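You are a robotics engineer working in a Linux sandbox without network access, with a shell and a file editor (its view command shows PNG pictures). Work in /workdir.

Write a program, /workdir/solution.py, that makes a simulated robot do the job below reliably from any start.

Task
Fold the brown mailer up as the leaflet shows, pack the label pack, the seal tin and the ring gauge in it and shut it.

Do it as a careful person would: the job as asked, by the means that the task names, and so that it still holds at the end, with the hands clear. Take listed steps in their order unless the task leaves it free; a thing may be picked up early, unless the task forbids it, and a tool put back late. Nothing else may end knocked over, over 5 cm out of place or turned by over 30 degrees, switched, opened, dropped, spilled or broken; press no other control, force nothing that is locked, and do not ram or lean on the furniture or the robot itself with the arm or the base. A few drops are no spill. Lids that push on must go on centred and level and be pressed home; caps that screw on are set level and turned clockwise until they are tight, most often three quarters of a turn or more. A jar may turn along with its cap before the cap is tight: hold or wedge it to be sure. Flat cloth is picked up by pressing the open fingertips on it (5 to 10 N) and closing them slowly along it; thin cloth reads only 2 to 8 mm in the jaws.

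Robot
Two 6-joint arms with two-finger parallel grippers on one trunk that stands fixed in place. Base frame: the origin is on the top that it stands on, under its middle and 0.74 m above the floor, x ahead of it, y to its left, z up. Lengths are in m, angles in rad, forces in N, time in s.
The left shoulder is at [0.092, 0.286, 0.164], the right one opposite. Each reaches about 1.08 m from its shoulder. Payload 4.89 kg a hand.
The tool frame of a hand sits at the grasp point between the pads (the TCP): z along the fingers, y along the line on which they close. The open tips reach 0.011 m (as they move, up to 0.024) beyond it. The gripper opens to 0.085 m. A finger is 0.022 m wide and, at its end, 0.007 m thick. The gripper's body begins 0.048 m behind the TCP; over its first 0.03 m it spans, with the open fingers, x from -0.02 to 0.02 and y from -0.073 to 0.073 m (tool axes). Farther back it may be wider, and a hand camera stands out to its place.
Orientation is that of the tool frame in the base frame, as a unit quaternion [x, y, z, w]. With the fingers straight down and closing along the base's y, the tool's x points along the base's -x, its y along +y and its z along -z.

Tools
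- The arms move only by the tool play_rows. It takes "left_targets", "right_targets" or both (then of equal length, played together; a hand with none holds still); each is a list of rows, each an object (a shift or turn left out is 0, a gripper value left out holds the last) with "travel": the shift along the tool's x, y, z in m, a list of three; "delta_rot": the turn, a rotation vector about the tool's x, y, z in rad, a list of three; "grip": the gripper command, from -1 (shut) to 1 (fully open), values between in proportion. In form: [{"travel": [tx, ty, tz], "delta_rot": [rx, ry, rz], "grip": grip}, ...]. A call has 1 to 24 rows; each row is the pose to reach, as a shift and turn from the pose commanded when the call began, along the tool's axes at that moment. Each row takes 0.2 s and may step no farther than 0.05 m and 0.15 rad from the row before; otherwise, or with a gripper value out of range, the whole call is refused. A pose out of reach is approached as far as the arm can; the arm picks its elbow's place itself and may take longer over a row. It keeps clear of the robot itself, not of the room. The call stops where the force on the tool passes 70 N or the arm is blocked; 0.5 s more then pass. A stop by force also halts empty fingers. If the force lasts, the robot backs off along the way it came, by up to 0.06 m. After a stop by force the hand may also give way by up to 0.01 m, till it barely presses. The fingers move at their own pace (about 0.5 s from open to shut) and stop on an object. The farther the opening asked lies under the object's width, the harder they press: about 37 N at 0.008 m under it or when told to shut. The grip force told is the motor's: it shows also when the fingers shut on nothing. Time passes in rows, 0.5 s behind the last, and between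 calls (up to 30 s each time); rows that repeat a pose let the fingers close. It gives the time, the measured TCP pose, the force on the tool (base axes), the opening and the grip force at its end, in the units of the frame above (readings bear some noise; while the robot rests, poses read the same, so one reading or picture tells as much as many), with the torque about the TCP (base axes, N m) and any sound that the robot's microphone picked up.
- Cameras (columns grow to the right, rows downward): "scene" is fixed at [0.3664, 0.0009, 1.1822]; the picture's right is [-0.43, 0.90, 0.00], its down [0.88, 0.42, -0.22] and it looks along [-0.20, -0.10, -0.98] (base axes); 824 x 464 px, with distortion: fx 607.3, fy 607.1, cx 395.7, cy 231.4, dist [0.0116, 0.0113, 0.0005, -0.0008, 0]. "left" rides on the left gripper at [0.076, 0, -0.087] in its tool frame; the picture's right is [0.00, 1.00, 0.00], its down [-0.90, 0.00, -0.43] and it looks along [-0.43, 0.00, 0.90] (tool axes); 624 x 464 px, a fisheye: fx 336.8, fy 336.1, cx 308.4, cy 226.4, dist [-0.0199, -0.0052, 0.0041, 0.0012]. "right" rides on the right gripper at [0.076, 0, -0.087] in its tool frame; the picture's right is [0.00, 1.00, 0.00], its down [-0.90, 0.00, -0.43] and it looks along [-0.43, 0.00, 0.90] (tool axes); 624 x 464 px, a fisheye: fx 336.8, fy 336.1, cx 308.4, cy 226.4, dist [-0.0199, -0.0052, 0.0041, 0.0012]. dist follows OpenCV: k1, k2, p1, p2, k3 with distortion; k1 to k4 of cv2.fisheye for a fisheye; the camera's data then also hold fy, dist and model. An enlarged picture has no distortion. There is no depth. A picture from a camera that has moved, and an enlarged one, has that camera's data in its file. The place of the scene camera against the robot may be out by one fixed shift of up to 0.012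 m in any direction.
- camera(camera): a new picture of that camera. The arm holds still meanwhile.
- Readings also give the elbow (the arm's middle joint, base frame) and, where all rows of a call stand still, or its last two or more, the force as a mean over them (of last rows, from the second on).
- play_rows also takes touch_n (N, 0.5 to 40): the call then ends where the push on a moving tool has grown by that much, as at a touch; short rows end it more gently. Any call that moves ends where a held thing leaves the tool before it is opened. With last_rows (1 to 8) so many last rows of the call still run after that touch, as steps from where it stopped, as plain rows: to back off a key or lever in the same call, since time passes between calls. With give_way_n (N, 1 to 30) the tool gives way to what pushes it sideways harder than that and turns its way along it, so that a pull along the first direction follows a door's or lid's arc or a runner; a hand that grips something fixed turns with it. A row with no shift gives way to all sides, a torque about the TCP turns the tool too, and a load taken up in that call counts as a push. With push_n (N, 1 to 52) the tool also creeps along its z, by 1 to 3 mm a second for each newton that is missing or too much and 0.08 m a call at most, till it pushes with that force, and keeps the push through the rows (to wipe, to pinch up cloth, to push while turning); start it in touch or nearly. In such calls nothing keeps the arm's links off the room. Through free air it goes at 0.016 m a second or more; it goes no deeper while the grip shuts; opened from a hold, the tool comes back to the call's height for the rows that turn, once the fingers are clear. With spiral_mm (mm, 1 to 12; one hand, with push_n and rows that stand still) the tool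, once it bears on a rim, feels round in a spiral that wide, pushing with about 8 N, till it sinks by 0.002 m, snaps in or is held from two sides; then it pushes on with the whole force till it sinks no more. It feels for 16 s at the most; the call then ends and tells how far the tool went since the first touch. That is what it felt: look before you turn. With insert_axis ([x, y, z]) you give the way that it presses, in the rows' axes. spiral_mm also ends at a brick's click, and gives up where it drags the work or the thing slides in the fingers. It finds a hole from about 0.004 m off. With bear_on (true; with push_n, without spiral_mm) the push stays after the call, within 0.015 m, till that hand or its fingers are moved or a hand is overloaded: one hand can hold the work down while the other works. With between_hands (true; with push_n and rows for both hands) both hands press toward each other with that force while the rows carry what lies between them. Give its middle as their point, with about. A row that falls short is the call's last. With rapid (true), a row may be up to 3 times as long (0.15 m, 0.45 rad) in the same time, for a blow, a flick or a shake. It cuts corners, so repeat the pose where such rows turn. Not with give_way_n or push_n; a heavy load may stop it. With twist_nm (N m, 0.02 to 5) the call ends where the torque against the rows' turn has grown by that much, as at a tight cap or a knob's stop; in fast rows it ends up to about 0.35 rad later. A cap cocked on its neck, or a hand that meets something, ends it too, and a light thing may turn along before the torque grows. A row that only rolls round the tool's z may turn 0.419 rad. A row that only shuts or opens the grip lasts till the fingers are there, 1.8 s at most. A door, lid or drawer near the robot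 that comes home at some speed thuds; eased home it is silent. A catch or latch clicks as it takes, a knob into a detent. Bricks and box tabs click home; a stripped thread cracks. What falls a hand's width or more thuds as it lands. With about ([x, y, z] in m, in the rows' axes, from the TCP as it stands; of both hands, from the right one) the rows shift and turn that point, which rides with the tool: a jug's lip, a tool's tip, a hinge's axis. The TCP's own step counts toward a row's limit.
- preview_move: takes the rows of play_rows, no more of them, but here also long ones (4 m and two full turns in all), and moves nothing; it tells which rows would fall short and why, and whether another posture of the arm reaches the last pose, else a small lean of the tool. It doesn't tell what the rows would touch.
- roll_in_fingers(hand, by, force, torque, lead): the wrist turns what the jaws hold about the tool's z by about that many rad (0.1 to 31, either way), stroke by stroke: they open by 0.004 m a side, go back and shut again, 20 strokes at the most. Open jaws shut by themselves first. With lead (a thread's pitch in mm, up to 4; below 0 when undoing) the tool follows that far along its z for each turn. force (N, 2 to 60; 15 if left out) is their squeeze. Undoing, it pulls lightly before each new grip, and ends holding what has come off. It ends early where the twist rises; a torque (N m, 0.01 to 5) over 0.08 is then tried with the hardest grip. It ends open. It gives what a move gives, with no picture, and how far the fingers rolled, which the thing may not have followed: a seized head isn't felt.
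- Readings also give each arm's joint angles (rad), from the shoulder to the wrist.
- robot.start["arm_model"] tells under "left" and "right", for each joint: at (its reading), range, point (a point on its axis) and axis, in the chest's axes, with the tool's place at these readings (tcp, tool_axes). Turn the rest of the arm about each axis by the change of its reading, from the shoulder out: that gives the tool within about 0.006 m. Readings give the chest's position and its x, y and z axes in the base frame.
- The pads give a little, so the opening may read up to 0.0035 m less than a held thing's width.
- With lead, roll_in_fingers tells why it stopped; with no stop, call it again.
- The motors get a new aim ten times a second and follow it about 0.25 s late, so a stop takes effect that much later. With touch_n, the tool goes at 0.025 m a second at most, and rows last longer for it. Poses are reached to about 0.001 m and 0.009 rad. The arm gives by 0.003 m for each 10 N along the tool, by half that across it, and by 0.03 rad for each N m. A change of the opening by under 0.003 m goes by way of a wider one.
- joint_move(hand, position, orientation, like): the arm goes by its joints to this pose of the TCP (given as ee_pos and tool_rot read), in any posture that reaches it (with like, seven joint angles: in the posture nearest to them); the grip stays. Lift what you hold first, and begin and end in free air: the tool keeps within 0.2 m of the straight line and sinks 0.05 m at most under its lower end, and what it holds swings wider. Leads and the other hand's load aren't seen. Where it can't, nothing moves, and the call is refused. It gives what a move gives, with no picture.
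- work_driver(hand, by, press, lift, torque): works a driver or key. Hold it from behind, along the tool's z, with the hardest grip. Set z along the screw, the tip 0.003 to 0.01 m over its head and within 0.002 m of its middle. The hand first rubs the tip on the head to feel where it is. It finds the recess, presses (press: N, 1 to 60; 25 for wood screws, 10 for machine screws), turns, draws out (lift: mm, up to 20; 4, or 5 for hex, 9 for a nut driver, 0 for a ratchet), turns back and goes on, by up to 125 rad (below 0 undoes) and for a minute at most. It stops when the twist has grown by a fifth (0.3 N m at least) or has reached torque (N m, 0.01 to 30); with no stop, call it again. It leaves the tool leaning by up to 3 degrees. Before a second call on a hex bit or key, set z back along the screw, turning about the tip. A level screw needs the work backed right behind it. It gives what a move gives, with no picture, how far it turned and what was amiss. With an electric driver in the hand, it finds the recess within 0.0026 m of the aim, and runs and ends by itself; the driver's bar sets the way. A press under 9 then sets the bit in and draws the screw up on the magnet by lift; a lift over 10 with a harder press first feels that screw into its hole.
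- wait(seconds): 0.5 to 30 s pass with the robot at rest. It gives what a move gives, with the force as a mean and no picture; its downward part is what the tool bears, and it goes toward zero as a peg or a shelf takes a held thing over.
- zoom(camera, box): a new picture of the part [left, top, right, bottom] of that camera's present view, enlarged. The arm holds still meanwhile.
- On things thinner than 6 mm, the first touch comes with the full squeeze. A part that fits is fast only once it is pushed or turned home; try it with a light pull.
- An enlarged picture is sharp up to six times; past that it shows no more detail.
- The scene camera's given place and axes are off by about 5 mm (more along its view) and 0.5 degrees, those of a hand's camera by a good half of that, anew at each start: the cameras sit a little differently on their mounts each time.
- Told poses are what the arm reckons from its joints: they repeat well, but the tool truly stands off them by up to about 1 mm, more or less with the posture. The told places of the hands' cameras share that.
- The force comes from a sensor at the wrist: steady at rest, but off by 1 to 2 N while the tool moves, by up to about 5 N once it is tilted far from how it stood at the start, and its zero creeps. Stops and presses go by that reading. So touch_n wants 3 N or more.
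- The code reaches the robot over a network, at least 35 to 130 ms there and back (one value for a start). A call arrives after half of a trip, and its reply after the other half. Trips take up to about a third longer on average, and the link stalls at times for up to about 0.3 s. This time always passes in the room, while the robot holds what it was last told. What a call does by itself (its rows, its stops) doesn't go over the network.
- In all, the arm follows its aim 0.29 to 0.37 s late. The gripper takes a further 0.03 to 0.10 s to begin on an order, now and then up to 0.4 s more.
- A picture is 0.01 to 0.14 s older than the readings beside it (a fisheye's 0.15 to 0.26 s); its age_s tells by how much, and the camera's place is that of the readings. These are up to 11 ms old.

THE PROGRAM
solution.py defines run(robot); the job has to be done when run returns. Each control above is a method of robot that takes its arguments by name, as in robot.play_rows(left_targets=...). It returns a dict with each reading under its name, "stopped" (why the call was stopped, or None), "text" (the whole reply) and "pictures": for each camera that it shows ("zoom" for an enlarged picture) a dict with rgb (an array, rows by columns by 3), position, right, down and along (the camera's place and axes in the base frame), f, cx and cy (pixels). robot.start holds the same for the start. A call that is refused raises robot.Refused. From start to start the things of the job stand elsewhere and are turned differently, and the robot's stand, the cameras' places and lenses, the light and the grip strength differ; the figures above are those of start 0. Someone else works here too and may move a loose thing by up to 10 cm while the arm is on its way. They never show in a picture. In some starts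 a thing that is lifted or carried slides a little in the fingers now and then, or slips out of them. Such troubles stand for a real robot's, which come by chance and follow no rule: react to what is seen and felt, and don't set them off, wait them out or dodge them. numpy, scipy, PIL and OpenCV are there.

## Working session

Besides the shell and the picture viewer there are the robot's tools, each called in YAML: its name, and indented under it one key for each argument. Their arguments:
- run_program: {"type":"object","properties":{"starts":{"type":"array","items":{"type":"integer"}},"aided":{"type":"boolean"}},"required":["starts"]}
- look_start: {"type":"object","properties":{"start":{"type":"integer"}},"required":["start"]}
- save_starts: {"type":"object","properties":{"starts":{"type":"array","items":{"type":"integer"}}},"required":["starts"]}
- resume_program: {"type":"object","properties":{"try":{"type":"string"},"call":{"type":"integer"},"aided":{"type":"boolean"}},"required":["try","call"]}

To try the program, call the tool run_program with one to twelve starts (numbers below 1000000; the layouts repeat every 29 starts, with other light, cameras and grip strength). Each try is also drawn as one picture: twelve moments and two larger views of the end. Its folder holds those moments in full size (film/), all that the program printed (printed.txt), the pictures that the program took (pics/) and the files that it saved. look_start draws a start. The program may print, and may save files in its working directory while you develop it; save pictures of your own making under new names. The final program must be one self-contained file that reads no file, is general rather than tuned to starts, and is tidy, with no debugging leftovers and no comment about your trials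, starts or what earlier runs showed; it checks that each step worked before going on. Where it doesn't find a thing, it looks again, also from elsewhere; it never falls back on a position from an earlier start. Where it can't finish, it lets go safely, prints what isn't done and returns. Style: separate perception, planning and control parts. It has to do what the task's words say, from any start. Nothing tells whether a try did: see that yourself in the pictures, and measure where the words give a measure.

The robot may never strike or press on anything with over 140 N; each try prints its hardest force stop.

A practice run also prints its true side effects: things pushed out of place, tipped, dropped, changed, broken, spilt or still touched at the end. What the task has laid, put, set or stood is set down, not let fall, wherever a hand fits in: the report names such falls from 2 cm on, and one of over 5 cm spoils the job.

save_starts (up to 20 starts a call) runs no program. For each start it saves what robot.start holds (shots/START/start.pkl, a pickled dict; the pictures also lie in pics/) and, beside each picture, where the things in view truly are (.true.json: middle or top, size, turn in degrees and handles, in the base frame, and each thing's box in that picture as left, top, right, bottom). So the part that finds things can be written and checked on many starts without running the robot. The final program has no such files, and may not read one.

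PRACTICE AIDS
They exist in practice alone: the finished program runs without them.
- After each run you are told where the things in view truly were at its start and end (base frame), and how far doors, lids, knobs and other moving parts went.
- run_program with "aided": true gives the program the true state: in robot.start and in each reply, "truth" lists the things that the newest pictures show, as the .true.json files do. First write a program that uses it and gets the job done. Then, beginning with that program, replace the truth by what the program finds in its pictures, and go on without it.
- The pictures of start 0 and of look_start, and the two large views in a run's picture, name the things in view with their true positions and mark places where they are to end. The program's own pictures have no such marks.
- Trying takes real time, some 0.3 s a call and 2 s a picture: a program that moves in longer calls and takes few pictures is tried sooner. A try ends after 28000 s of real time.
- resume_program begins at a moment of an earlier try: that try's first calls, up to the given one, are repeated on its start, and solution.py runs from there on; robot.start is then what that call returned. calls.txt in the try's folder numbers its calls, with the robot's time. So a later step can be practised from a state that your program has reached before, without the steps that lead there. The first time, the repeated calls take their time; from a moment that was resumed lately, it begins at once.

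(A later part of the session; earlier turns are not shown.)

```bash
cd /workdir; ls; ls dev; wc -l src/*; cat dev/B dev/Z dev/FA
```

```text
__pycache__
bak
dev
pics
runs
shots
solution.py
src
start0
view
B
F
FA
P
R
Z
a1.py
a2.py
an7.py
b
cam.py
e1.py
e2.py
e3.py
e4.py
e5.py
e6.py
e7.py
e8.py
e9.py
ed.py
fake.py
feas.py
feas2.py
feas3.py
g1.py
geom.py
grect.py
kin.py
layouts.py
lib0.py
m.py
maps.py
overview.py
p1.py
p2.py
p3.py
p4.py
pt.py
r1.py
r2.py
r3.py
st.py
sv.py
t.py
   398 src/a_model.py
   430 src/b_perception.py
   342 src/c2_keys.py
   252 src/c_plan.py
   156 src/d_control.py
   763 src/e_job.py
   205 src/y_dev.py
    19 src/z_run.py
  2565 total
#!/bin/bash
# B [extra files]: dev build (with logging layer)
cd /workdir; P=""; [ -f src/b_perception.py ] && P=src/b_perception.py
cat src/a_model.py $P src/c_plan.py src/c2_keys.py src/d_control.py src/e_job.py src/z_run.py src/y_dev.py "$@" > solution.py; python3 -m py_compile solution.py
#!/usr/bin/env python3
"""final build: no dev layer, no log calls"""
import re, py_compile
text=''.join(open(f'/workdir/src/{n}.py').read() for n in 'a_model b_perception c_plan c2_keys d_control e_job z_run'.split())
text=re.sub(r'(?m)^ *self\.log\(.*\n','',text); text=re.sub(r'(?m); self\.log\(.*$','',text)
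assert 'self.log' not in text
open('/workdir/solution.py','w').write(text); py_compile.compile('/workdir/solution.py')
for i,l in enumerate(text.split('\n')):
    if len(l)>120: print(i+1,len(l),l.strip()[:70])
print(len(text.split('\n')),'lines')
#!/bin/bash
# offline run over layouts
cd /workdir; export OMP_NUM_THREADS=1; mkdir -p /tmp/fa; cp solution.py /tmp/fa/sol.py
echo ${@:-$(seq 0 28)} | tr ' ' '\n' | xargs -P${J:-2} -I{} sh -c 'SOL=/tmp/fa/sol.py /usr/bin/env python3 dev/fake.py {} > /tmp/fa/{}.txt 2>&1'
for s in ${@:-$(seq 0 28)}; do echo "$s: $(grep -v -E '^(==|The mailer is)' /tmp/fa/$s.txt | uniq | tail -7 | cut -c1-170 | tr '\n' '|' | sed 's/Not done[^|]*//')"; done
```

```bash
cd /workdir; dev/B; time timeout 570 dev/FA 0 2 3 10 15 22 24 27 9 8
```

```text
0: BRIEF last 19 shutting the lid|MB 167 cpu 62.4 sim 768|
2: BRIEF last 19 shutting the lid|MB 179 cpu 52.8 sim 757|
3: BRIEF last 20 shutting the lid|MB 181 cpu 60.4 sim 775|
10: BRIEF last 20 shutting the lid|MB 179 cpu 74.1 sim 788|
15: BRIEF 13:ptlpx2 last 19 shutting the lid|MB 167 cpu 62.3 sim 775|
22: BRIEF last 19 shutting the lid|MB 165 cpu 65.0 sim 788|
24: BRIEF last 20 shutting the lid|MB 179 cpu 53.0 sim 815|
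27: BRIEF last 20 shutting the lid|MB 179 cpu 60.0 sim 772|
9: BRIEF last 19 shutting the lid|MB 179 cpu 53.6 sim 795|
8: BRIEF last 19 shutting the lid|MB 179 cpu 47.1 sim 754|
real	5m13.718s
user	9m28.927s
sys	0m4.328s
```

```bash
cd /workdir; cat src/e_job.py
```

```text
# ======================================================================================
# The job
# ======================================================================================

OVERFOLD = 146  # from here a crease springs back to about a right angle
Hold = namedtuple('Hold', 'hand at part box newtons unloaded')  # a hand presses the mailer on the table


class Job:
    card_room = 2  # what the card must keep clear of the robot's stand and the leaflet

    def __init__(self, robot):
        self.world = World()
        self.arms = Arms(robot, self.world)
        self.eyes = Eyes(robot, self.arms, self.world)
        self.holding = None
        self.pinching = set()
        self.rolled = set()   # the hands that have felt their side wall rolled over
        self.fallen = set()   # the things that have slipped and not been set down since
        self.posts = {}       # for each hand, where it last stood to watch the mailer, and the mailer's place then
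        self.home = None      # where most of the work is done
        self.place = None     # where the mailer should be for the step at hand

    # ---- getting about and looking ----

    def free_hands(self):
        busy = self.pinching | ({self.holding.hand} if self.holding else set())
        return [hand for hand in HANDS if hand not in busy]

    def make_room(self, hand, poses, scenes=()):
        """Swing the other arm aside, if it is idle and near this hand's way or the card in the scenes to come."""
        idle = OTHER[hand]
        if idle in self.free_hands():
            spots = np.array([self.arms.aim[idle], *swung_aside(idle)])
            costs = np.max([pose_costs(scene.passing(hand, poses), idle, spots, self.world.opening[idle])
                            for scene in (self.world, *scenes)], 0)
            best = np.argmin(costs + 0.1 * np.arange(len(spots)))
            if best:
                self.arms.travel(idle, spots[best])

    def go(self, hand, goal, opening=None):
        """Take a hand through free air to a pose; if there is no way, the other arm tries making one."""
        world, idle = self.world, OTHER[hand]
        with contextlib.suppress(Blocked):
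            return self.arms.travel(hand, goal, opening)
        for aside in swung_aside(idle)[::-1] if idle in self.free_hands() and idle not in world.loads else ():
            with contextlib.suppress(Blocked):
                if np.isfinite(pose_costs(world.passing(hand, [goal]), idle, aside, world.opening[idle])[0]):
                    plan_travel(world.passing(idle, [aside]), hand, goal, world.opening[hand])
                    self.arms.travel(idle, aside)
                    break
        self.arms.travel(hand, goal, opening)

    def view(self, hand, *viewpoint):
        at = plan_view(self.world, hand, *viewpoint)
        self.make_room(hand, [at])
        self.go(hand, at, MAX_OPENING)
        return self.eyes.shoot(hand)

    def withdraw(self, hand):
        """Take a hand out of the way, to where its camera sees the mailer from the front and the side."""
        world, arms = self.world, self.arms
        if hand not in self.posts or apart(self.posts[hand][1], world.box)[0] > 40:
            middle = apply(world.box, (0, 20, 65))
            self.posts[hand] = plan_view(world, hand, middle, 58 * MIRROR[hand][1], 47, 390), world.box
        if max(apart(arms.aim[hand], self.posts[hand][0])) > 0.05:
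            self.go(hand, self.posts[hand][0], MAX_OPENING)

    def withdraw_all(self):
        """Withdraw the free hands; one may have to wait for the other."""
        for hand in sorted(self.free_hands(), key=lambda hand: self.arms.aim[hand][1, 3] * MIRROR[hand][1]) * 2:
            with contextlib.suppress(Failed):
                self.withdraw(hand)

    def look(self, *creases):
        """Measure where the mailer is and how far these creases are folded.
        If the pictures do not fit, look from elsewhere too, and doubt every crease."""
        world, eyes = self.world, self.eyes
        self.withdraw_all()
        if not eyes.track([eyes.shoot(hand) for hand in self.free_hands()], creases):
            self.let_go()
            self.withdraw_all()
            views = [eyes.shoot(hand) for hand in HANDS]
            for hand in HANDS:
                with contextlib.suppress(Failed):
                    views.append(self.view(hand, apply(world.box, (0, 20, 50)), 25 * MIRROR[hand][1], 62, 440))
                    self.withdraw(hand)
            if not eyes.track(views, [name for name in list(PANELS)[1:] if 'top' not in name and 'inner' not in name]):
                raise Failed('the mailer is not seen lying on the table as it should')
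        if self.holding and apart(self.holding.box, world.box)[0] > 12:
            self.let_go()

    def survey(self):
        """Find the table's edge, the mailer and the things, and learn how the cameras sit."""
        world, eyes, views = self.world, self.eyes, []
        for hand in HANDS:
            self.arms.settle(hand)
            self.arms.nudge(hand, 100 * UP, 150)
        for spot, heading in (((190, 330, 0), 15), ((220, 100, 0), 45)):
            views += [self.view(hand, spot * MIRROR[hand], heading * MIRROR[hand][1], 68, 500) for hand in HANDS]
            eyes.find_table_edge(views)
            if eyes.find_mailer(views):
                break
        else:
            raise Failed('the mailer is nowhere to be seen')
        middle, close = apply(world.box, (0, 50, 0)), []
        for hand in HANDS:
            sign = MIRROR[hand][1]
            for heading, height, distance, roll in ((20, 62, 440, 0), (45, 68, 430, 130)):
                close.append(self.view(hand, middle, heading * sign, height, distance, roll * sign))
            self.withdraw(hand)
            close.append(eyes.shoot(hand))
        if not eyes.calibrate(close):
            self.look()
        eyes.find_things(views + close, list(SIZES))
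        for name in SIZES:
            if name not in world.things:
                self.search(name)

    def search(self, name, near=None):
        """Look for a thing: where it was last, then all over the table."""
        world = self.world
        world.things.pop(name, None)
        spots = [(x, y * sign, 0) for x, y in ((170, 520), (60, 200), (260, 250)) for sign in (1, -1)]
        for spot in ([] if near is None else [near * (1, 1, 0), world.box[:3, 3]]) + spots:
            hand = 'left' if spot[1] > 0 else 'right'
            self.withdraw_all()
            try:
                view = self.view(hand, np.array(spot, float), -20 * MIRROR[hand][1], 62, 340)
            except Failed:
                continue
            self.eyes.find_things([view], [name])
            if name in world.things:
                return
        raise Failed(f'the {name} is nowhere to be seen')

    # ---- skills ----

    def press_on(self, hand, at, opening, newtons):
        """Bring the fingertips down on the card with a force; returns what the hand felt before."""
        arms = self.arms
        self.go(hand, shifted(at, 14 * UP), opening)
        unloaded = arms.force(hand)
        arms.move(hand, [shifted(at, 3 * UP)], 40)
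        arms.move(hand, [shifted(at, -4 * UP)], 10, stay=2)
        arms.push(hand, -UP, newtons, unloaded)
        return unloaded

    def hold(self, hand, at, part, newtons=28):
        """Press the mailer on the table with the shut fingertips."""
        self.make_room(hand, [at, shifted(at, 40 * UP)])
        self.holding = Hold(hand, at, part, self.world.box, newtons, self.press_on(hand, at, 0, newtons))

    def let_go(self):
        if self.holding:
            (hand, at, *_), self.holding = self.holding, None
            self.arms.move(hand, [shifted(at, 2 * UP), shifted(at, 16 * UP)], 50)

    def holds(self, hand, part):
        """Whether this hand holds this part already, and if so, see that it still presses.
        Any other hold is given up."""
        if self.holding and (self.holding.hand, self.holding.part) != (hand, part):
            other = self.holding.hand
            self.let_go()
            if other != hand:
                self.withdraw(other)
        if self.holding:
            self.arms.push(hand, -UP, self.holding.newtons - 3, self.holding.unloaded)
        return bool(self.holding)

    def hold_side(self, hand, scenes, with_other=False):
        if not self.holds(hand, 'side'):
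            sign = self.world.sign(hand)
            spot = 182 * sign, np.clip(apply(self.world.box, (182 * sign, 0, 0))[0] + 42 - self.world.table_edge, 8, 38)
            self.hold(hand, plan_hold(hand, spot, (10 * sign, -20), scenes, with_other), 'side')

    def hold_rim(self, hand, poses):
        """Hold the box by a side wall, clear of the poses that the other hand will go through."""
        self.hold(hand, plan_rim_hold(self.world.passing(OTHER[hand], poses), hand), 'rim', 26)

    def straddle(self, hand, poses, opening):
        """Bring the open fingers to the first of the poses that the hand is to go through."""
        before = shifted(poses[0], -58 * poses[0][:3, 2])
        self.make_room(hand, [before, *poses])
        self.go(hand, before, opening)
        self.pinching.add(hand)
        self.arms.move(hand, poses[:1], 80)

    def pinch(self, hand, poses, opening=36):
        self.straddle(hand, poses, opening)
        self.arms.grip(hand, 0)
        self.check_pinch(hand)

    def check_card(self, scenes):
        least = min(self.card_room, card_slack(self.world) - 1)
        if any(card_slack(scene) < least for scene in scenes):
            raise Blocked('the card has no room')

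    def take_front(self, hand, spots, scenes=()):
        """Pinch the front wall and slide the mailer to its place by it. Returns the hand's poses in further scenes."""
        way = self.world.sliding(self.place)
        self.check_card([*way, *scenes])
        poses = plan_pinch(hand, 'front wall', [*way, *scenes], spots, bool(self.holding))
        self.make_room(hand, poses, [*way, *scenes])
        self.pinch(hand, poses)
        self.let_go()
        self.lead(hand, [shifted(at, 0.5 * UP) for at in poses[1:len(way)]], 70)
        self.world.put_box(self.place); self.log('slid')
        return poses[len(way):]

    def check_pinch(self, hand):
        if not 1.2 < self.world.opening[hand] < 6:
            raise Failed(f'the {hand} hand does not have the card')

    def lead(self, hand, poses, speed=60):
        """Move the card that a hand pinches, and see that it stays in the fingers."""
        self.arms.move(hand, poses, speed)
        self.check_pinch(hand)

    def unpinch(self, hand):
        self.pinching.discard(hand)
        self.arms.grip(hand, max(30, self.world.opening[hand] + 12))
        self.arms.nudge(hand, -68 * self.arms.aim[hand][:3, 2], 120)

    def back_off(self):
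        """After a mishap: open pinches and draw low hands back; a hand that holds the mailer down stays."""
        arms = self.arms
        for hand in self.free_hands() + list(self.pinching):
            with contextlib.suppress(Failed):
                if hand in self.pinching:
                    self.unpinch(hand)
                elif arms.aim[hand][2, 3] < 230:
                    if self.world.opening[hand] > 2:
                        arms.grip(hand, min(self.world.opening[hand] + 20, MAX_OPENING))
                    arms.move(hand, [shifted(arms.aim[hand], 15 * UP - 30 * arms.aim[hand][:3, 2])], 50)
        if self.holding and self.holding.part in ('rim', 'back'):
            self.let_go()

    def feel_table(self, hand, at):
        """How far off the arm's height is at a pose just over the table; 0 if the table ends before it."""
        arms = self.arms
        arms.move(hand, [shifted(at, 2 * UP)], 40, stay=1)
        unloaded, sag = arms.force(hand), arms.aim[hand][2, 3] - arms.pose(hand)[2, 3]
        arms.move(hand, [shifted(at, -UP * (TIP_CLEAR + 1.2))], 4, stay=2)
        if arms.press(hand, -UP, 2.0, unloaded, 1.5) is None:
            return 0.0
        return sag + arms.pose(hand)[2, 3] + TIP_CLEAR - at[2, 3]

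    def lift_edge(self, hand, poses, folds, inward, overhangs):
        """Take a flat flap up by its edge. On the table the fingertip has only 2 mm of the edge and soon slips,
        so it just starts the crease, and then takes the edge again where that now stands off the table."""
        arms = self.arms
        before = shifted(poses[0], -9 * inward)
        arms.travel(hand, shifted(before, 14 * UP), 0)
        unloaded = arms.force(hand)
        low = UP * (-9 if overhangs else self.feel_table(hand, before)); self.log('table', low[2])
        arms.move(hand, [shifted(before, low + 0.3 * UP), shifted(poses[0], low + inward)], 14, stay=2)
        bite = 1 + arms.push(hand, inward, 12 if overhangs else 15, unloaded); self.log('edge', round(bite, 1))
        if not overhangs:
            start = [shifted(at, low + inward * bite) for at, fold in zip(poses, folds) if 0 < fold < 32]
            arms.move(hand, start, 60); self.log('start')
            arms.move(hand, [shifted(before, UP * (start[-1][2, 3] - before[2, 3])), shifted(before, 6 * UP)], 70); self.log('drop')
            low += 1.5 * UP
            arms.move(hand, [shifted(before, low), shifted(poses[0], low + bite * inward)], 25)
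            bite += arms.push(hand, inward, 12, unloaded); self.log('edge', round(bite, 1))
        arms.move(hand, [shifted(at, inward * bite * np.interp(fold, (25, 60), (1, 0))
                                 + UP * np.interp(fold, (0, 15, 30, 60), (low[2], min(low[2], -3), -5, 0)))
                         for at, fold in zip(poses[1:], folds[1:])], 50); self.log('lifted')

    def stroke(self, hand, approach, push, retreat, stay, newtons=0, sway=()):
        """Push a flap through the keys, and on downwards till it resists with some force;
        keep it there for a while, so that the crease sets, and let it spring back."""
        arms = self.arms
        poses = plan_stroke(self.world, hand, [approach._replace(touching=())] + push + retreat, sway=sway)[1]
        arms.travel(hand, poses[0], 0)
        arms.move(hand, poses[1:1 + len(push)], 55, stay=2)
        if newtons:
            unloaded = arms.force(hand) - 2.5 * UP
            arms.nudge(hand, -6 * UP, 10, stay=2)
            for _ in range(2):
                arms.press(hand, -UP, newtons, unloaded, 5)
                arms.wait(stay / 2)
        else:
            arms.wait(stay)
        self.log('over')
        arms.move(hand, poses[1 + len(push):], 70)

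    def overfold(self, hand, crease, spot, top, stay, sway=()):
        """Fold a small flap far over, pushing at spot(angle), so that it springs back to a right angle."""
        world, start, rest = self.world, self.world.angles[crease], rest_angle(top)

        def key(angle, gap=0.0):
            return push_key(world, crease, angle, spot(angle), gap)
        self.stroke(hand, key(start, 14), [key(a) for a in np.linspace(start, top, int((top - start) / 12) + 2)],
< truncated lines 296-446 >
...ys(self.world, self.world.side(hand))[-1:]
        at = plan_stroke(self.world, hand, keys, with_other=False)[1][0]
        self.straddle(hand, [at], 30)
        self.drive_home(hand)

    def fold_wing(self, worker):
        world, holder = self.world, OTHER[worker]
        self.pinch(holder, plan_pinch(holder, 'tuck flap', [world], (30, 45)), 60)
        self.overfold(worker, f'{world.side(worker)} lid wing', lambda _: (126 * world.sign(worker), 186), 152, 8)
        self.unpinch(holder)

    def fold_tuck(self, hand):
        """Crease the tuck flap only so far that it will still press on the front wall and keep the lid shut."""
        world, arms = self.world, self.arms
        folds = np.linspace(world.angles['tuck flap'], 104, 9)
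        poses = plan_pinch(hand, 'tuck flap', world.sweep('tuck flap', folds), (20, 40), False)
        self.hold_rim(OTHER[hand], poses)
        self.pinch(hand, poses, 50)
        arms.move(hand, poses[1:], 60)
        arms.wait(8); self.log('tucked')
        arms.move(hand, [at for at, fold in zip(poses, folds) if fold > 60][::-1], 60)
        world.angles['tuck flap'] = 60
        self.unpinch(hand)
        self.let_go()

    def shut(self, hand):
        world, arms = self.world, self.arms
        keys = shut_keys(world, world.sign(hand))
        poses = plan_stroke(world, hand, keys, with_other=False)[1]
        self.hold_rim(OTHER[hand], poses)
        arms.travel(hand, shifted(poses[0], -30 * poses[0][:3, 2]), keys[0].opening)
        stops = [(at, key.opening) for at, key in zip(poses, keys)]
        arms.move(hand, stops[:2], 30, stay=1); self.log('astride')
        arms.move(hand, stops[2:5], 30, stay=1); self.log('36')
        arms.move(hand, stops[5:8], 30, stay=1); self.log('swung')
        arms.move(hand, stops[8:11], 30); self.log('entered')
        arms.move(hand, stops[11:], 30, stay=1); self.log('home')
        arms.wait(15)
        world.angles.update({'lid': 90, 'tuck flap': 90})
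        arms.nudge(hand, 40 * UP, 40)
        self.let_go()

    def press_lid(self, hand):
        world = self.world
        keys = [push_key(world, 'lid', angle, (0, 190), gap) for angle, gap in ((74, 12), (78, 0), (86, 0), (93, 0))]
        self.stroke(hand, keys[0], keys[1:], keys[:1], 20)

    def is_shut(self):
        for hand in HANDS:
            with contextlib.suppress(Failed):
                middle = apply(self.world.box, (0, -20, 70))
                return self.eyes.sees_shut(self.view(hand, middle, 68 * MIRROR[hand][1], 20, 320, 180))
        return False

    # ---- carrying ----

    def choose(self, planner, name, *more):
        """The best plan of either hand for moving a thing; the other arm is swung aside if it has to be."""
        world = self.world
        self.withdraw_all()
        options = [(planner(world, hand, name, *more), None) for hand in HANDS]
        if min(plan.cost for plan, _ in options) > 8:
            options += [(planner(world.passing(OTHER[hand], [at]), hand, name, *more), at)
                        for hand in HANDS for at in swung_aside(OTHER[hand])]
        plan, aside = min(options, key=lambda option: option[0].cost + 2 * (option[1] is not None))
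        if np.isinf(plan.cost):
            raise Blocked(f'no hand can move the {name}')
        if aside is not None:
            self.arms.travel(OTHER[plan.hand], aside)
        return plan

    def approach(self, name, targets):
        """Bring a hand over a thing, and make sure from there that it still lies where it did."""
        world, arms = self.world, self.arms
        carry = self.choose(plan_carry, name, targets)
        for _ in range(4):
            lay = world.things[name]
            self.go(carry.hand, shifted(carry.pick, 45 * UP), pick_opening(name))
            if not self.eyes.locate(self.eyes.shoot(carry.hand), name):
                self.search(name, lay[:3, 3])
                carry = self.choose(plan_carry, name, targets)
            elif apart(lay, world.things[name])[0] < 10 and apart(lay, world.things[name])[1] < 0.15:
                return carry._replace(pick=world.things[name] @ np.linalg.inv(lay) @ carry.pick)
            else:
                carry = plan_carry(world, carry.hand, name, targets)
                if carry.cost > 12:
                    carry = self.choose(plan_carry, name, targets)
        raise Failed(f'the {name} does not stay where it is seen')

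    def follow_box(self, hand, at):
        """With a thing over the box, see that the box is still there; if not, go along with it."""
        expected = self.world.box
        seen = self.eyes.track([self.eyes.shoot(each) for each in HANDS], ())
        if seen and way_length(expected, self.world.box) > 5:
            at = self.world.box @ np.linalg.inv(expected) @ at
            self.go(hand, above(at, 55))
        return at

    def set_down(self, hand, name, at, grasp):
        world, arms = self.world, self.arms
        self.go(hand, above(at, 55))
        if world.is_inside(at):
            at = self.follow_box(hand, at)
        arms.move(hand, [above(at, 25), shifted(at, 9 * UP)], 50, stay=2)
        unloaded = arms.force(hand)
        arms.move(hand, [shifted(at, UP)], 12, stay=2)
        arms.press(hand, -UP, 2.5, unloaded, 20); self.log('felt')
        del world.loads[hand]
        world.things[name] = at @ np.linalg.inv(grasp)
        self.fallen.discard(name)
        arms.grip(hand, pick_opening(name))
        arms.move(hand, [shifted(at, 15 * UP), above(at, 55)], 70)

    def carry(self, name, targets):
        """Take a thing to one of the targets, and see where it has come to lie."""
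        world, arms = self.world, self.arms
        if name not in world.things:
            self.search(name)
        _, hand, pick, place, grasp = self.approach(name, targets)
        arms.move(hand, [shifted(pick, 45 * UP), pick], 60, stay=1)
        arms.grip(hand, 0); self.log('grip', hand, world.opening[hand])
        if abs(world.opening[hand] - SIZES[name][1]) > 4:
            arms.grip(hand, pick_opening(name))
            raise Failed(f'the fingers missed the {name}')
        rise, spheres = 60 if world.is_packed(name) else 30, thing_spheres(name)
        world.loads[hand] = np.column_stack([apply(np.linalg.inv(grasp), spheres[:, :3]), spheres[:, 3] + 6])
        del world.things[name]
        try:
            arms.move(hand, [above(pick, rise)], 80)
            self.set_down(hand, name, place, grasp)
        except Slipped as trouble:
            print(trouble)
            del world.loads[hand]
            self.fallen.add(name)
            return self.search(name, arms.pose(hand)[:3, 3])
        except Failed:
            if hand in world.loads:
                self.set_down(hand, name, pick, grasp)
            raise
        if not self.eyes.locate(self.eyes.shoot(hand), name):
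            self.search(name, place[:3, 3])

    def put_aside(self, name, places):
        """Take a thing to a free spot; if no hand can grasp it where it lies, push it into the open."""
        try:
            self.carry(name, free_spots(self.world, name, places))
        except Blocked:
            self.search(name, self.world.things[name][:3, 3])
            _, hand, poses = self.choose(plan_shove, name)
            self.go(hand, poses[0], 0)
            self.arms.move(hand, poses[1:], 25)
            self.search(name, poses[-1][:3, 3])

    # ---- the whole ----

    def achieve(self, what, is_done, step, hands, creases=(), tries=6):
        """Try a step, with each of the hands in turn, till a look shows that it has worked."""
        for hand in (hands * tries)[:tries]:
            if is_done():
                return
            try:
                step(hand)
            except Failed as trouble:
                print(f'{what}: {trouble}')
                self.back_off()
            self.look(*creases)
        if not is_done():
            raise Failed(f'{what} did not work')

    def with_room(self, step, hands):
        """The step for the hands that have room for it; once none has, the mailer is taken to where one has."""
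        usable, tried = list(hands * 2)[:2], []

        def attempt(hand):
            if not usable:
                tried.append(self.world.box)
                usable.append(self.find_room(step, hands, tried))
            hand = hand if hand in usable else usable[0]
            try:
                step(self, hand)
            except Blocked:
                usable.remove(hand)
                raise
        return attempt

    def find_room(self, step, hands, tried):
        """Take the mailer to the nearest new place where a hand could do a step, and return that hand."""
        world = self.world
        if world.angles['front wall'] < 40:
            yaws = [yaw_of(world.box)]
        else:
            yaws = range(0, 360, 15) if world.angles['back wall'] < 60 else (75, 90, 105)
        for place in roomy_places(world, 20, yaws):
            for hand in hands if min(way_length(place, other) for other in tried) > 30 else ():
                try:
                    step(Rehearsal(self, place), hand)
                except Failed:
                    continue
                self.log('station', place[:2, 3], round(yaw_of(place)), hand)
                self.bring(place, (hand, OTHER[hand]))
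                return hand
        raise Failed('there is no room for it anywhere on the table')

    def fold(self, crease, least, step, hands, also=()):
        self.achieve(f'folding the {crease}', lambda: self.world.angles[crease] > least,
                     self.with_room(step, hands), hands, (crease, *also))

    def clear_way(self, places):
        for name in in_the_way(self.world, places):
            self.achieve(f'moving the {name} aside',
                         lambda: name in self.world.things and name not in in_the_way(self.world, places),
                         lambda _: self.put_aside(name, [*places, self.home]), HANDS)

    def is_in_place(self):
        distance, angle = apart(self.world.box, self.place)
        return distance < 18 and angle < 0.08 and self.world.box[0, 3] < self.world.table_edge - 17

    def bring(self, place, hands):
        """Take the mailer to a place; while it is flat, there is nothing to pinch it by."""
        world, self.place = self.world, place
        if self.is_in_place():
            return
        route, is_flat = [place], world.angles['front wall'] < 40
        if is_steady(world):
            self.let_go()
            self.withdraw_all()
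            route = route if is_flat else plan_route(world, place); self.log('route', *[np.append(at[:2, 3], yaw_of(at)).round() for at in route])
            self.clear_way([world.box, *route])
        for self.place in route:
            self.achieve('sliding the mailer', self.is_in_place, self.drag if is_flat else self.slide, hands, tries=8)

    def fold_ears(self, hands):
        for hand, end in itertools.product(hands, ('back', 'front')):
            self.fold(f'{self.world.side(hand)} {end} ear', 80, lambda job, worker: job.fold_ear(worker, end), (hand,),
                      [f'{end} wall'])

    def lock_side(self, hand):
        world, self.arms.clicks = self.world, 0
        outer, top, inner = family(f'{world.side(hand)} outer wall')

        def is_rolled():
            return hand in self.rolled and world.angles[outer] > 80
        self.fold(outer, 14, Job.start_side, (OTHER[hand],), ['front wall', 'back wall'])
        step = self.with_room(lambda job, _: job.seat_side(hand) if is_rolled() else job.roll_side(hand), (hand,))
        self.achieve(f'locking the {outer}', lambda: is_rolled() and self.arms.clicks >= 2, step, (hand,),
                     [outer, 'back wall', 'lid'])
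        ears = f'{world.side(hand)} front ear', f'{world.side(hand)} back ear'
        world.angles.update({outer: 90, top: 81, inner: 99, **dict.fromkeys(ears, 90)})
        world.locked.update((outer, top, inner, *ears))

    def raise_walls(self):
        world = self.world
        *ahead, self.home = plan_places(world); self.log('places', self.home[:2, 3])
        if ahead:
            self.clear_way([world.box, *ahead, self.home])
        hands = HANDS if world.box[1, 3] < 0 else HANDS[::-1]
        self.fold('front wall', 45, Job.start_front, hands)
        self.place = ahead[0] if ahead else world.box
        hands = HANDS if self.place[1, 3] < 0 else HANDS[::-1]
        self.fold('back wall', 14, Job.start_back, hands, ['front wall'])
        hands = (OTHER[self.holding.hand], self.holding.hand) if self.holding else hands
        self.fold('back wall', 72, Job.overfold_back, hands)
        self.bring(self.home, hands)
        self.fold('front wall', 76, Job.overfold_front, hands)
        self.fold_ears(hands)
        self.let_go()
        self.look('front wall', 'back wall')
        self.place = self.home
        for hand in hands:
            self.lock_side(hand)
        self.bring(self.home, hands)

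    def pack(self, name, layer):
        """The things go into one pile in the middle, where neither the wings nor the tuck flap come."""
        world = self.world

        def is_done():
            return world.is_packed(name) and name not in self.fallen and all(abs(
                apply(np.linalg.inv(world.box), world.things[name][:3, 3])[:2] - (0, 3)) < (16, 8 + 8 * bool(layer)))

        def step(_):
            try:
                self.carry(name, world.box @ pose([turn(UP, 90), turn(UP, 270)], (0, 3, CARD + layer * THING_HEIGHT)))
            except Blocked:  # no grasp suits both places, so the thing goes to a handier one first
                self.put_aside(name, [world.box] * 2)
        self.achieve(f'packing the {name}', is_done, step, HANDS)

    def close(self):
        world = self.world
        for hand in HANDS:
            self.fold(f'{world.side(hand)} lid wing', 83, Job.fold_wing, (hand,), ['lid'])
        self.fold('tuck flap', 48, Job.fold_tuck, HANDS[::-1], ['lid'])
        step = self.with_room(lambda job, hand: job.press_lid(hand) if world.angles['lid'] > 74 else job.shut(hand),
                              HANDS[::-1])
        self.achieve('shutting the lid', lambda: world.angles['lid'] > 74 and self.is_shut(), step, HANDS[::-1],
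                     ['lid', 'tuck flap'])


class Rehearsal(Job):
    """The job in thought, with the mailer at some place, to see whether there is room for a step."""
    card_room = 10

    def __init__(self, job, place):
        self.world = copy.deepcopy(cleared(job.world, [place, place]))
        self.arms = ImaginedArms(job.arms, self.world)
        self.holding, self.pinching, self.rolled, self.posts, self.place = None, set(), set(), {}, place
        self.world.put_box(place)
        for hand in HANDS:
            self.arms.play(hand, [(swung_aside(hand)[0], MAX_OPENING)])

    def look(self, *creases):
        self.withdraw_all()

    def check_pinch(self, hand):
        pass

    def drive_home(self, hand):
        self.unpinch(hand)
```

```bash
cd /workdir; dev/B; cp -r src bak/src_053
```

```text
(no output)
```

run_program:
  starts: [72,101,78,49,138,82,97,61,58,44,56,96]
  aided: true

```text
start 72: the program ran to its end; ended at 382 s after 212 calls; force stops 1, the hardest at 70 N; side effects: none; picture: runs/053_start72/film.png
truly, at the start (base frame, m): brown mailer middle [0.146, 0.078, 0.002], turned -95.0 degrees; label pack middle [0.26, 0.385, 0.008], turned -99.0 degrees; brown mailer inside top [0.15, 0.077, 0.003], turned -95.0 degrees; seal tin middle [0.251, -0.303, 0.008], turned 126.0 degrees; ring gauge middle [0.281, -0.157, 0.008], turned -21.0 degrees; leaflet middle [0.544, -0.027, 0.133], turned -92.0 degrees; bundle of envelopes middle [0.58, 0.53, 0.007], turned -82.0 degrees; brown mailer tuck flap middle [0.408, 0.053, 0.002], turned to -0.0 degrees (shut 90.0, open 0.0); brown mailer right lid wing middle [0.313, -0.045, 0.002], turned to 0.0 degrees (shut 90.0, open 0.0); stapler arm middle [0.58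, -0.431, 0.041], turned to -0.0 degrees (shut 0.0, open 9.0); brown mailer lid middle [0.323, 0.061, 0.002], turned to -0.0 degrees (shut 90.0, open 0.0)
truly, at the end (base frame, m): brown mailer middle [0.214, 0.068, 0.032], turned -30.0 degrees; label pack middle [0.269, 0.462, 0.008], turned -60.0 degrees; brown mailer inside top [0.216, 0.071, 0.031], turned -30.0 degrees; seal tin middle [0.251, -0.303, 0.008], turned 126.0 degrees; ring gauge middle [0.38, -0.22, 0.008], turned -36.0 degrees; brown mailer right front ear middle [0.288, -0.035, 0.093], turned to 0.1 degrees (shut 90.0, open 0.0); brown mailer right inner wall middle [0.387, -0.032, 0.032], turned to 0.0 degrees (shut 90.0, open 0.0); brown mailer right wall top middle [0.356, -0.014, 0.032], turned to 0.0 degrees (shut 90.0, open 0.0); brown mailer front wall middle [0.188, 0.023, 0.094], turned to 51.3 degrees (shut 90.0, open 0.0); brown mailer right outer wall middle [0.324, 0.005, 0.032], turned to 0.3 degrees (shut 90.0, open 0.0); brown mailer tuck flap middle [0.34, 0.289, 0.002], turned to -0.0 degrees (shut 90.0, open 0.0); brown mailer lid middle [0.298, 0.215, 0.002], turned to 0.4 degrees (shut 90.0, open 0.0); brown mailer right lid wing middle [0.391, 0.162, 0.002], turned to 0.2 degrees (shut 90.0, open 0.0); brown mailer left lid wing middle [0.206, 0.268, 0.002], turned to 0.7 degrees (shut 90.0, open 0.0); brown mailer back wall middle [0.254, 0.139, 0.002], turned to 31.3 degrees (shut 90.0, open 0.0); leaflet middle [0.578, -0.032, 0.133], turned -96.0 degrees
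truly, parts that move: brown mailer tuck flap turns from 90 (shut) to 0 (open) degrees: -0 at the start, -0 to -0 on the way, -0 at the end; brown mailer right lid wing turns from 90 (shut) to 0 (open) degrees: 0 at the start, 0 to 0.2 on the way, 0.2 at the end; stapler arm turns from 0 (shut) to 9 (open) degrees: -0 at the start, -0 to -0 on the way, -0 at the end; brown mailer lid turns from 90 (shut) to 0 (open) degrees: -0 at the start, -0 to 0.5 on the way, 0.4 at the end; brown mailer left inner wall turns from 90 (shut) to 0 (open) degrees: 0 at the start, 0 to 0 on the way, 0 at the end; brown mailer left lid wing turns from 90 (shut) to 0 (open) degrees: 0 at the start, 0 to 0.7 on the way, 0.7 at the end; brown mailer left back ear turns from 90 (shut) to 0 (open) degrees: 0 at the start, 0 to 0.4 on the way, 0.4 at the end; brown mailer left wall top turns from 90 (shut) to 0 (open) degrees: 0 at the start, 0 to 0 on the way, 0 at the end
hort by 0.015 m and 0.0 rad)
folding the back wall: the left arm fell short of its way
  see track [ 0.5 -8.9] -0.0 0.49 bw 0/31 fw 61/51
  see track [ 0.3 -7.9] 0.3 0.60 fw 9/51 bw -0/31 lid 1/0 tf -1/-0 lfe 2/0 lbe 1/0 llw 0/1 low 3/1 rfe 12/0 rbe 3/0 rlw 6/0 row 1/0 cpu 16
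212 382s after F [-1,0,0] [-1,-2,2] fw=51 bw=31 box [ 0  8 32] 0 32
Giving up: the mailer is not seen lying on the table as it should. Not done: fold the mailer up; pack the label pack; pack the seal tin; pack the ring gauge; shut the mailer
                                                                                                                                                                                                                                                                                                                                                                                                                                                                                                                                                                                                                                                                                                                                                                                                                                                                                                                                                                                                                                                                                                                                                                                                                                                                                                                                                                                                                                                                                                                                                                                                                                                                                                                                                                                                                                                                                                                                                                            
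MB 219 cpu 57
BRIEF 1:stmx2 1:ftfwx3 5:stmx3 6:ftbwx3 last 6 sliding the mailer

start 101: the program ran to its end; ended at 400 s after 221 calls; force stops 0; side effects: none; picture: runs/053_start101/film.png
truly, at the start (base frame, m): brown mailer middle [0.146, 0.078, 0.002], turned -95.0 degrees; label pack middle [0.26, 0.385, 0.008], turned -99.0 degrees; brown mailer inside top [0.15, 0.077, 0.003], turned -95.0 degrees; seal tin middle [0.25, -0.303, 0.008], turned 126.0 degrees; ring gauge middle [0.281, -0.157, 0.008], turned -21.0 degrees; leaflet middle [0.544, -0.027, 0.133], turned -92.0 degrees; bundle of envelopes middle [0.58, 0.53, 0.007], turned -82.0 degrees; stapler arm middle [0.579, -0.431, 0.041], turned to -0.0 degrees (shut 0.0, open 9.0); stapler middle [0.58, -0.43, 0.016], turned -110.0 degrees; brown mailer right lid wing middle [0.313, -0.046, 0.002], turned to 0.0 degrees (shut 90.0, open 0.0); brown mailer tuck flap middle [0.408, 0.053, 0.002], turned to -0.0 degrees (shut 90.0, open 0.0); brown mailer lid middle [0.323, 0.061, 0.002], turned to -0.0 degrees (shut 90.0, open 0.0); brown mailer right back ear middle [0.223, -0.045, 0.002], turned to 0.0 degrees (shut 90.0, open 0.0); brown mailer left lid wing middle [0.334, 0.167, 0.002], turned to 0.0 degrees (shut 90.0, open 0.0)
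truly, at the end (base frame, m): brown mailer middle [0.194, 0.109, 0.031], turned -30.0 degrees; label pack middle [0.319, 0.522, 0.008], turned -60.0 degrees; brown mailer inside top [0.196, 0.112, 0.031], turned -30.0 degrees; seal tin middle [0.25, -0.303, 0.008], turned 126.0 degrees; ring gauge middle [0.281, -0.157, 0.008], turned -21.0 degrees; brown mailer right front ear middle [0.267, 0.005, 0.093], turned to 0.0 degrees (shut 90.0, open 0.0); brown mailer right inner wall middle [0.367, 0.009, 0.032], turned to 0.0 degrees (shut 90.0, open 0.0); brown mailer right wall top middle [0.336, 0.027, 0.032], turned to 0.0 degrees (shut 90.0, open 0.0); brown mailer front wall middle [0.167, 0.062, 0.094], turned to 49.9 degrees (shut 90.0, open 0.0); brown mailer right outer wall middle [0.304, 0.045, 0.032], turned to 0.3 degrees (shut 90.0, open 0.0); brown mailer tuck flap middle [0.321, 0.329, 0.002], turned to -0.0 degrees (shut 90.0, open 0.0); brown mailer lid middle [0.279, 0.256, 0.002], turned to 0.4 degrees (shut 90.0, open 0.0); brown mailer right lid wing middle [0.371, 0.203, 0.002], turned to 0.3 degrees (shut 90.0, open 0.0); brown mailer left lid wing middle [0.186, 0.309, 0.002], turned to 0.7 degrees (shut 90.0, open 0.0); brown mailer back wall middle [0.235, 0.18, 0.002], turned to 31.0 degrees (shut 90.0, open 0.0); leaflet middle [0.565, -0.032, 0.133], turned -95.0 degrees
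truly, parts that move: stapler arm turns from 0 (shut) to 9 (open) degrees: -0 at the start, -0 to -0 on the way, -0 at the end; brown mailer right lid wing turns from 90 (shut) to 0 (open) degrees: 0 at the start, 0 to 0.3 on the way, 0.3 at the end; brown mailer tuck flap turns from 90 (shut) to 0 (open) degrees: -0 at the start, -0 to -0 on the way, -0 at the end; brown mailer lid turns from 90 (shut) to 0 (open) degrees: -0 at the start, -0 to 1.2 on the way, 0.4 at the end; brown mailer right back ear turns from 90 (shut) to 0 (open) degrees: 0 at the start, 0 to 0.3 on the way, 0.3 at the end; brown mailer left lid wing turns from 90 (shut) to 0 (open) degrees: 0 at the start, 0 to 0.7 on the way, 0.7 at the end; brown mailer left inner wall turns from 90 (shut) to 0 (open) degrees: 0 at the start, 0 to 0 on the way, 0 at the end; brown mailer left back ear turns from 90 (shut) to 0 (open) degrees: 0 at the start, 0 to 0.5 on the way, 0.5 at the end
y; short by 0.015 m and 0.0 rad)
folding the back wall: the left arm fell short of its way
  see track [ 1.1 -7.9] 0.0 0.51 bw 1/31 fw 0/50
  see track [ 1.4 -7.6] 0.1 0.61 fw 17/50 bw -0/31 lid -0/0 tf 0/-0 lfe 2/0 lbe -0/0 llw -0/1 low 3/1 rfe 20/0 rbe 1/0 rlw 4/0 row 1/0 cpu 15
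221 400s after F [-2,2,-1] [1,-3,-1] fw=50 bw=31 box [-1  8 31] 0 31
Giving up: the mailer is not seen lying on the table as it should. Not done: fold the mailer up; pack the label pack; pack the seal tin; pack the ring gauge; shut the mailer
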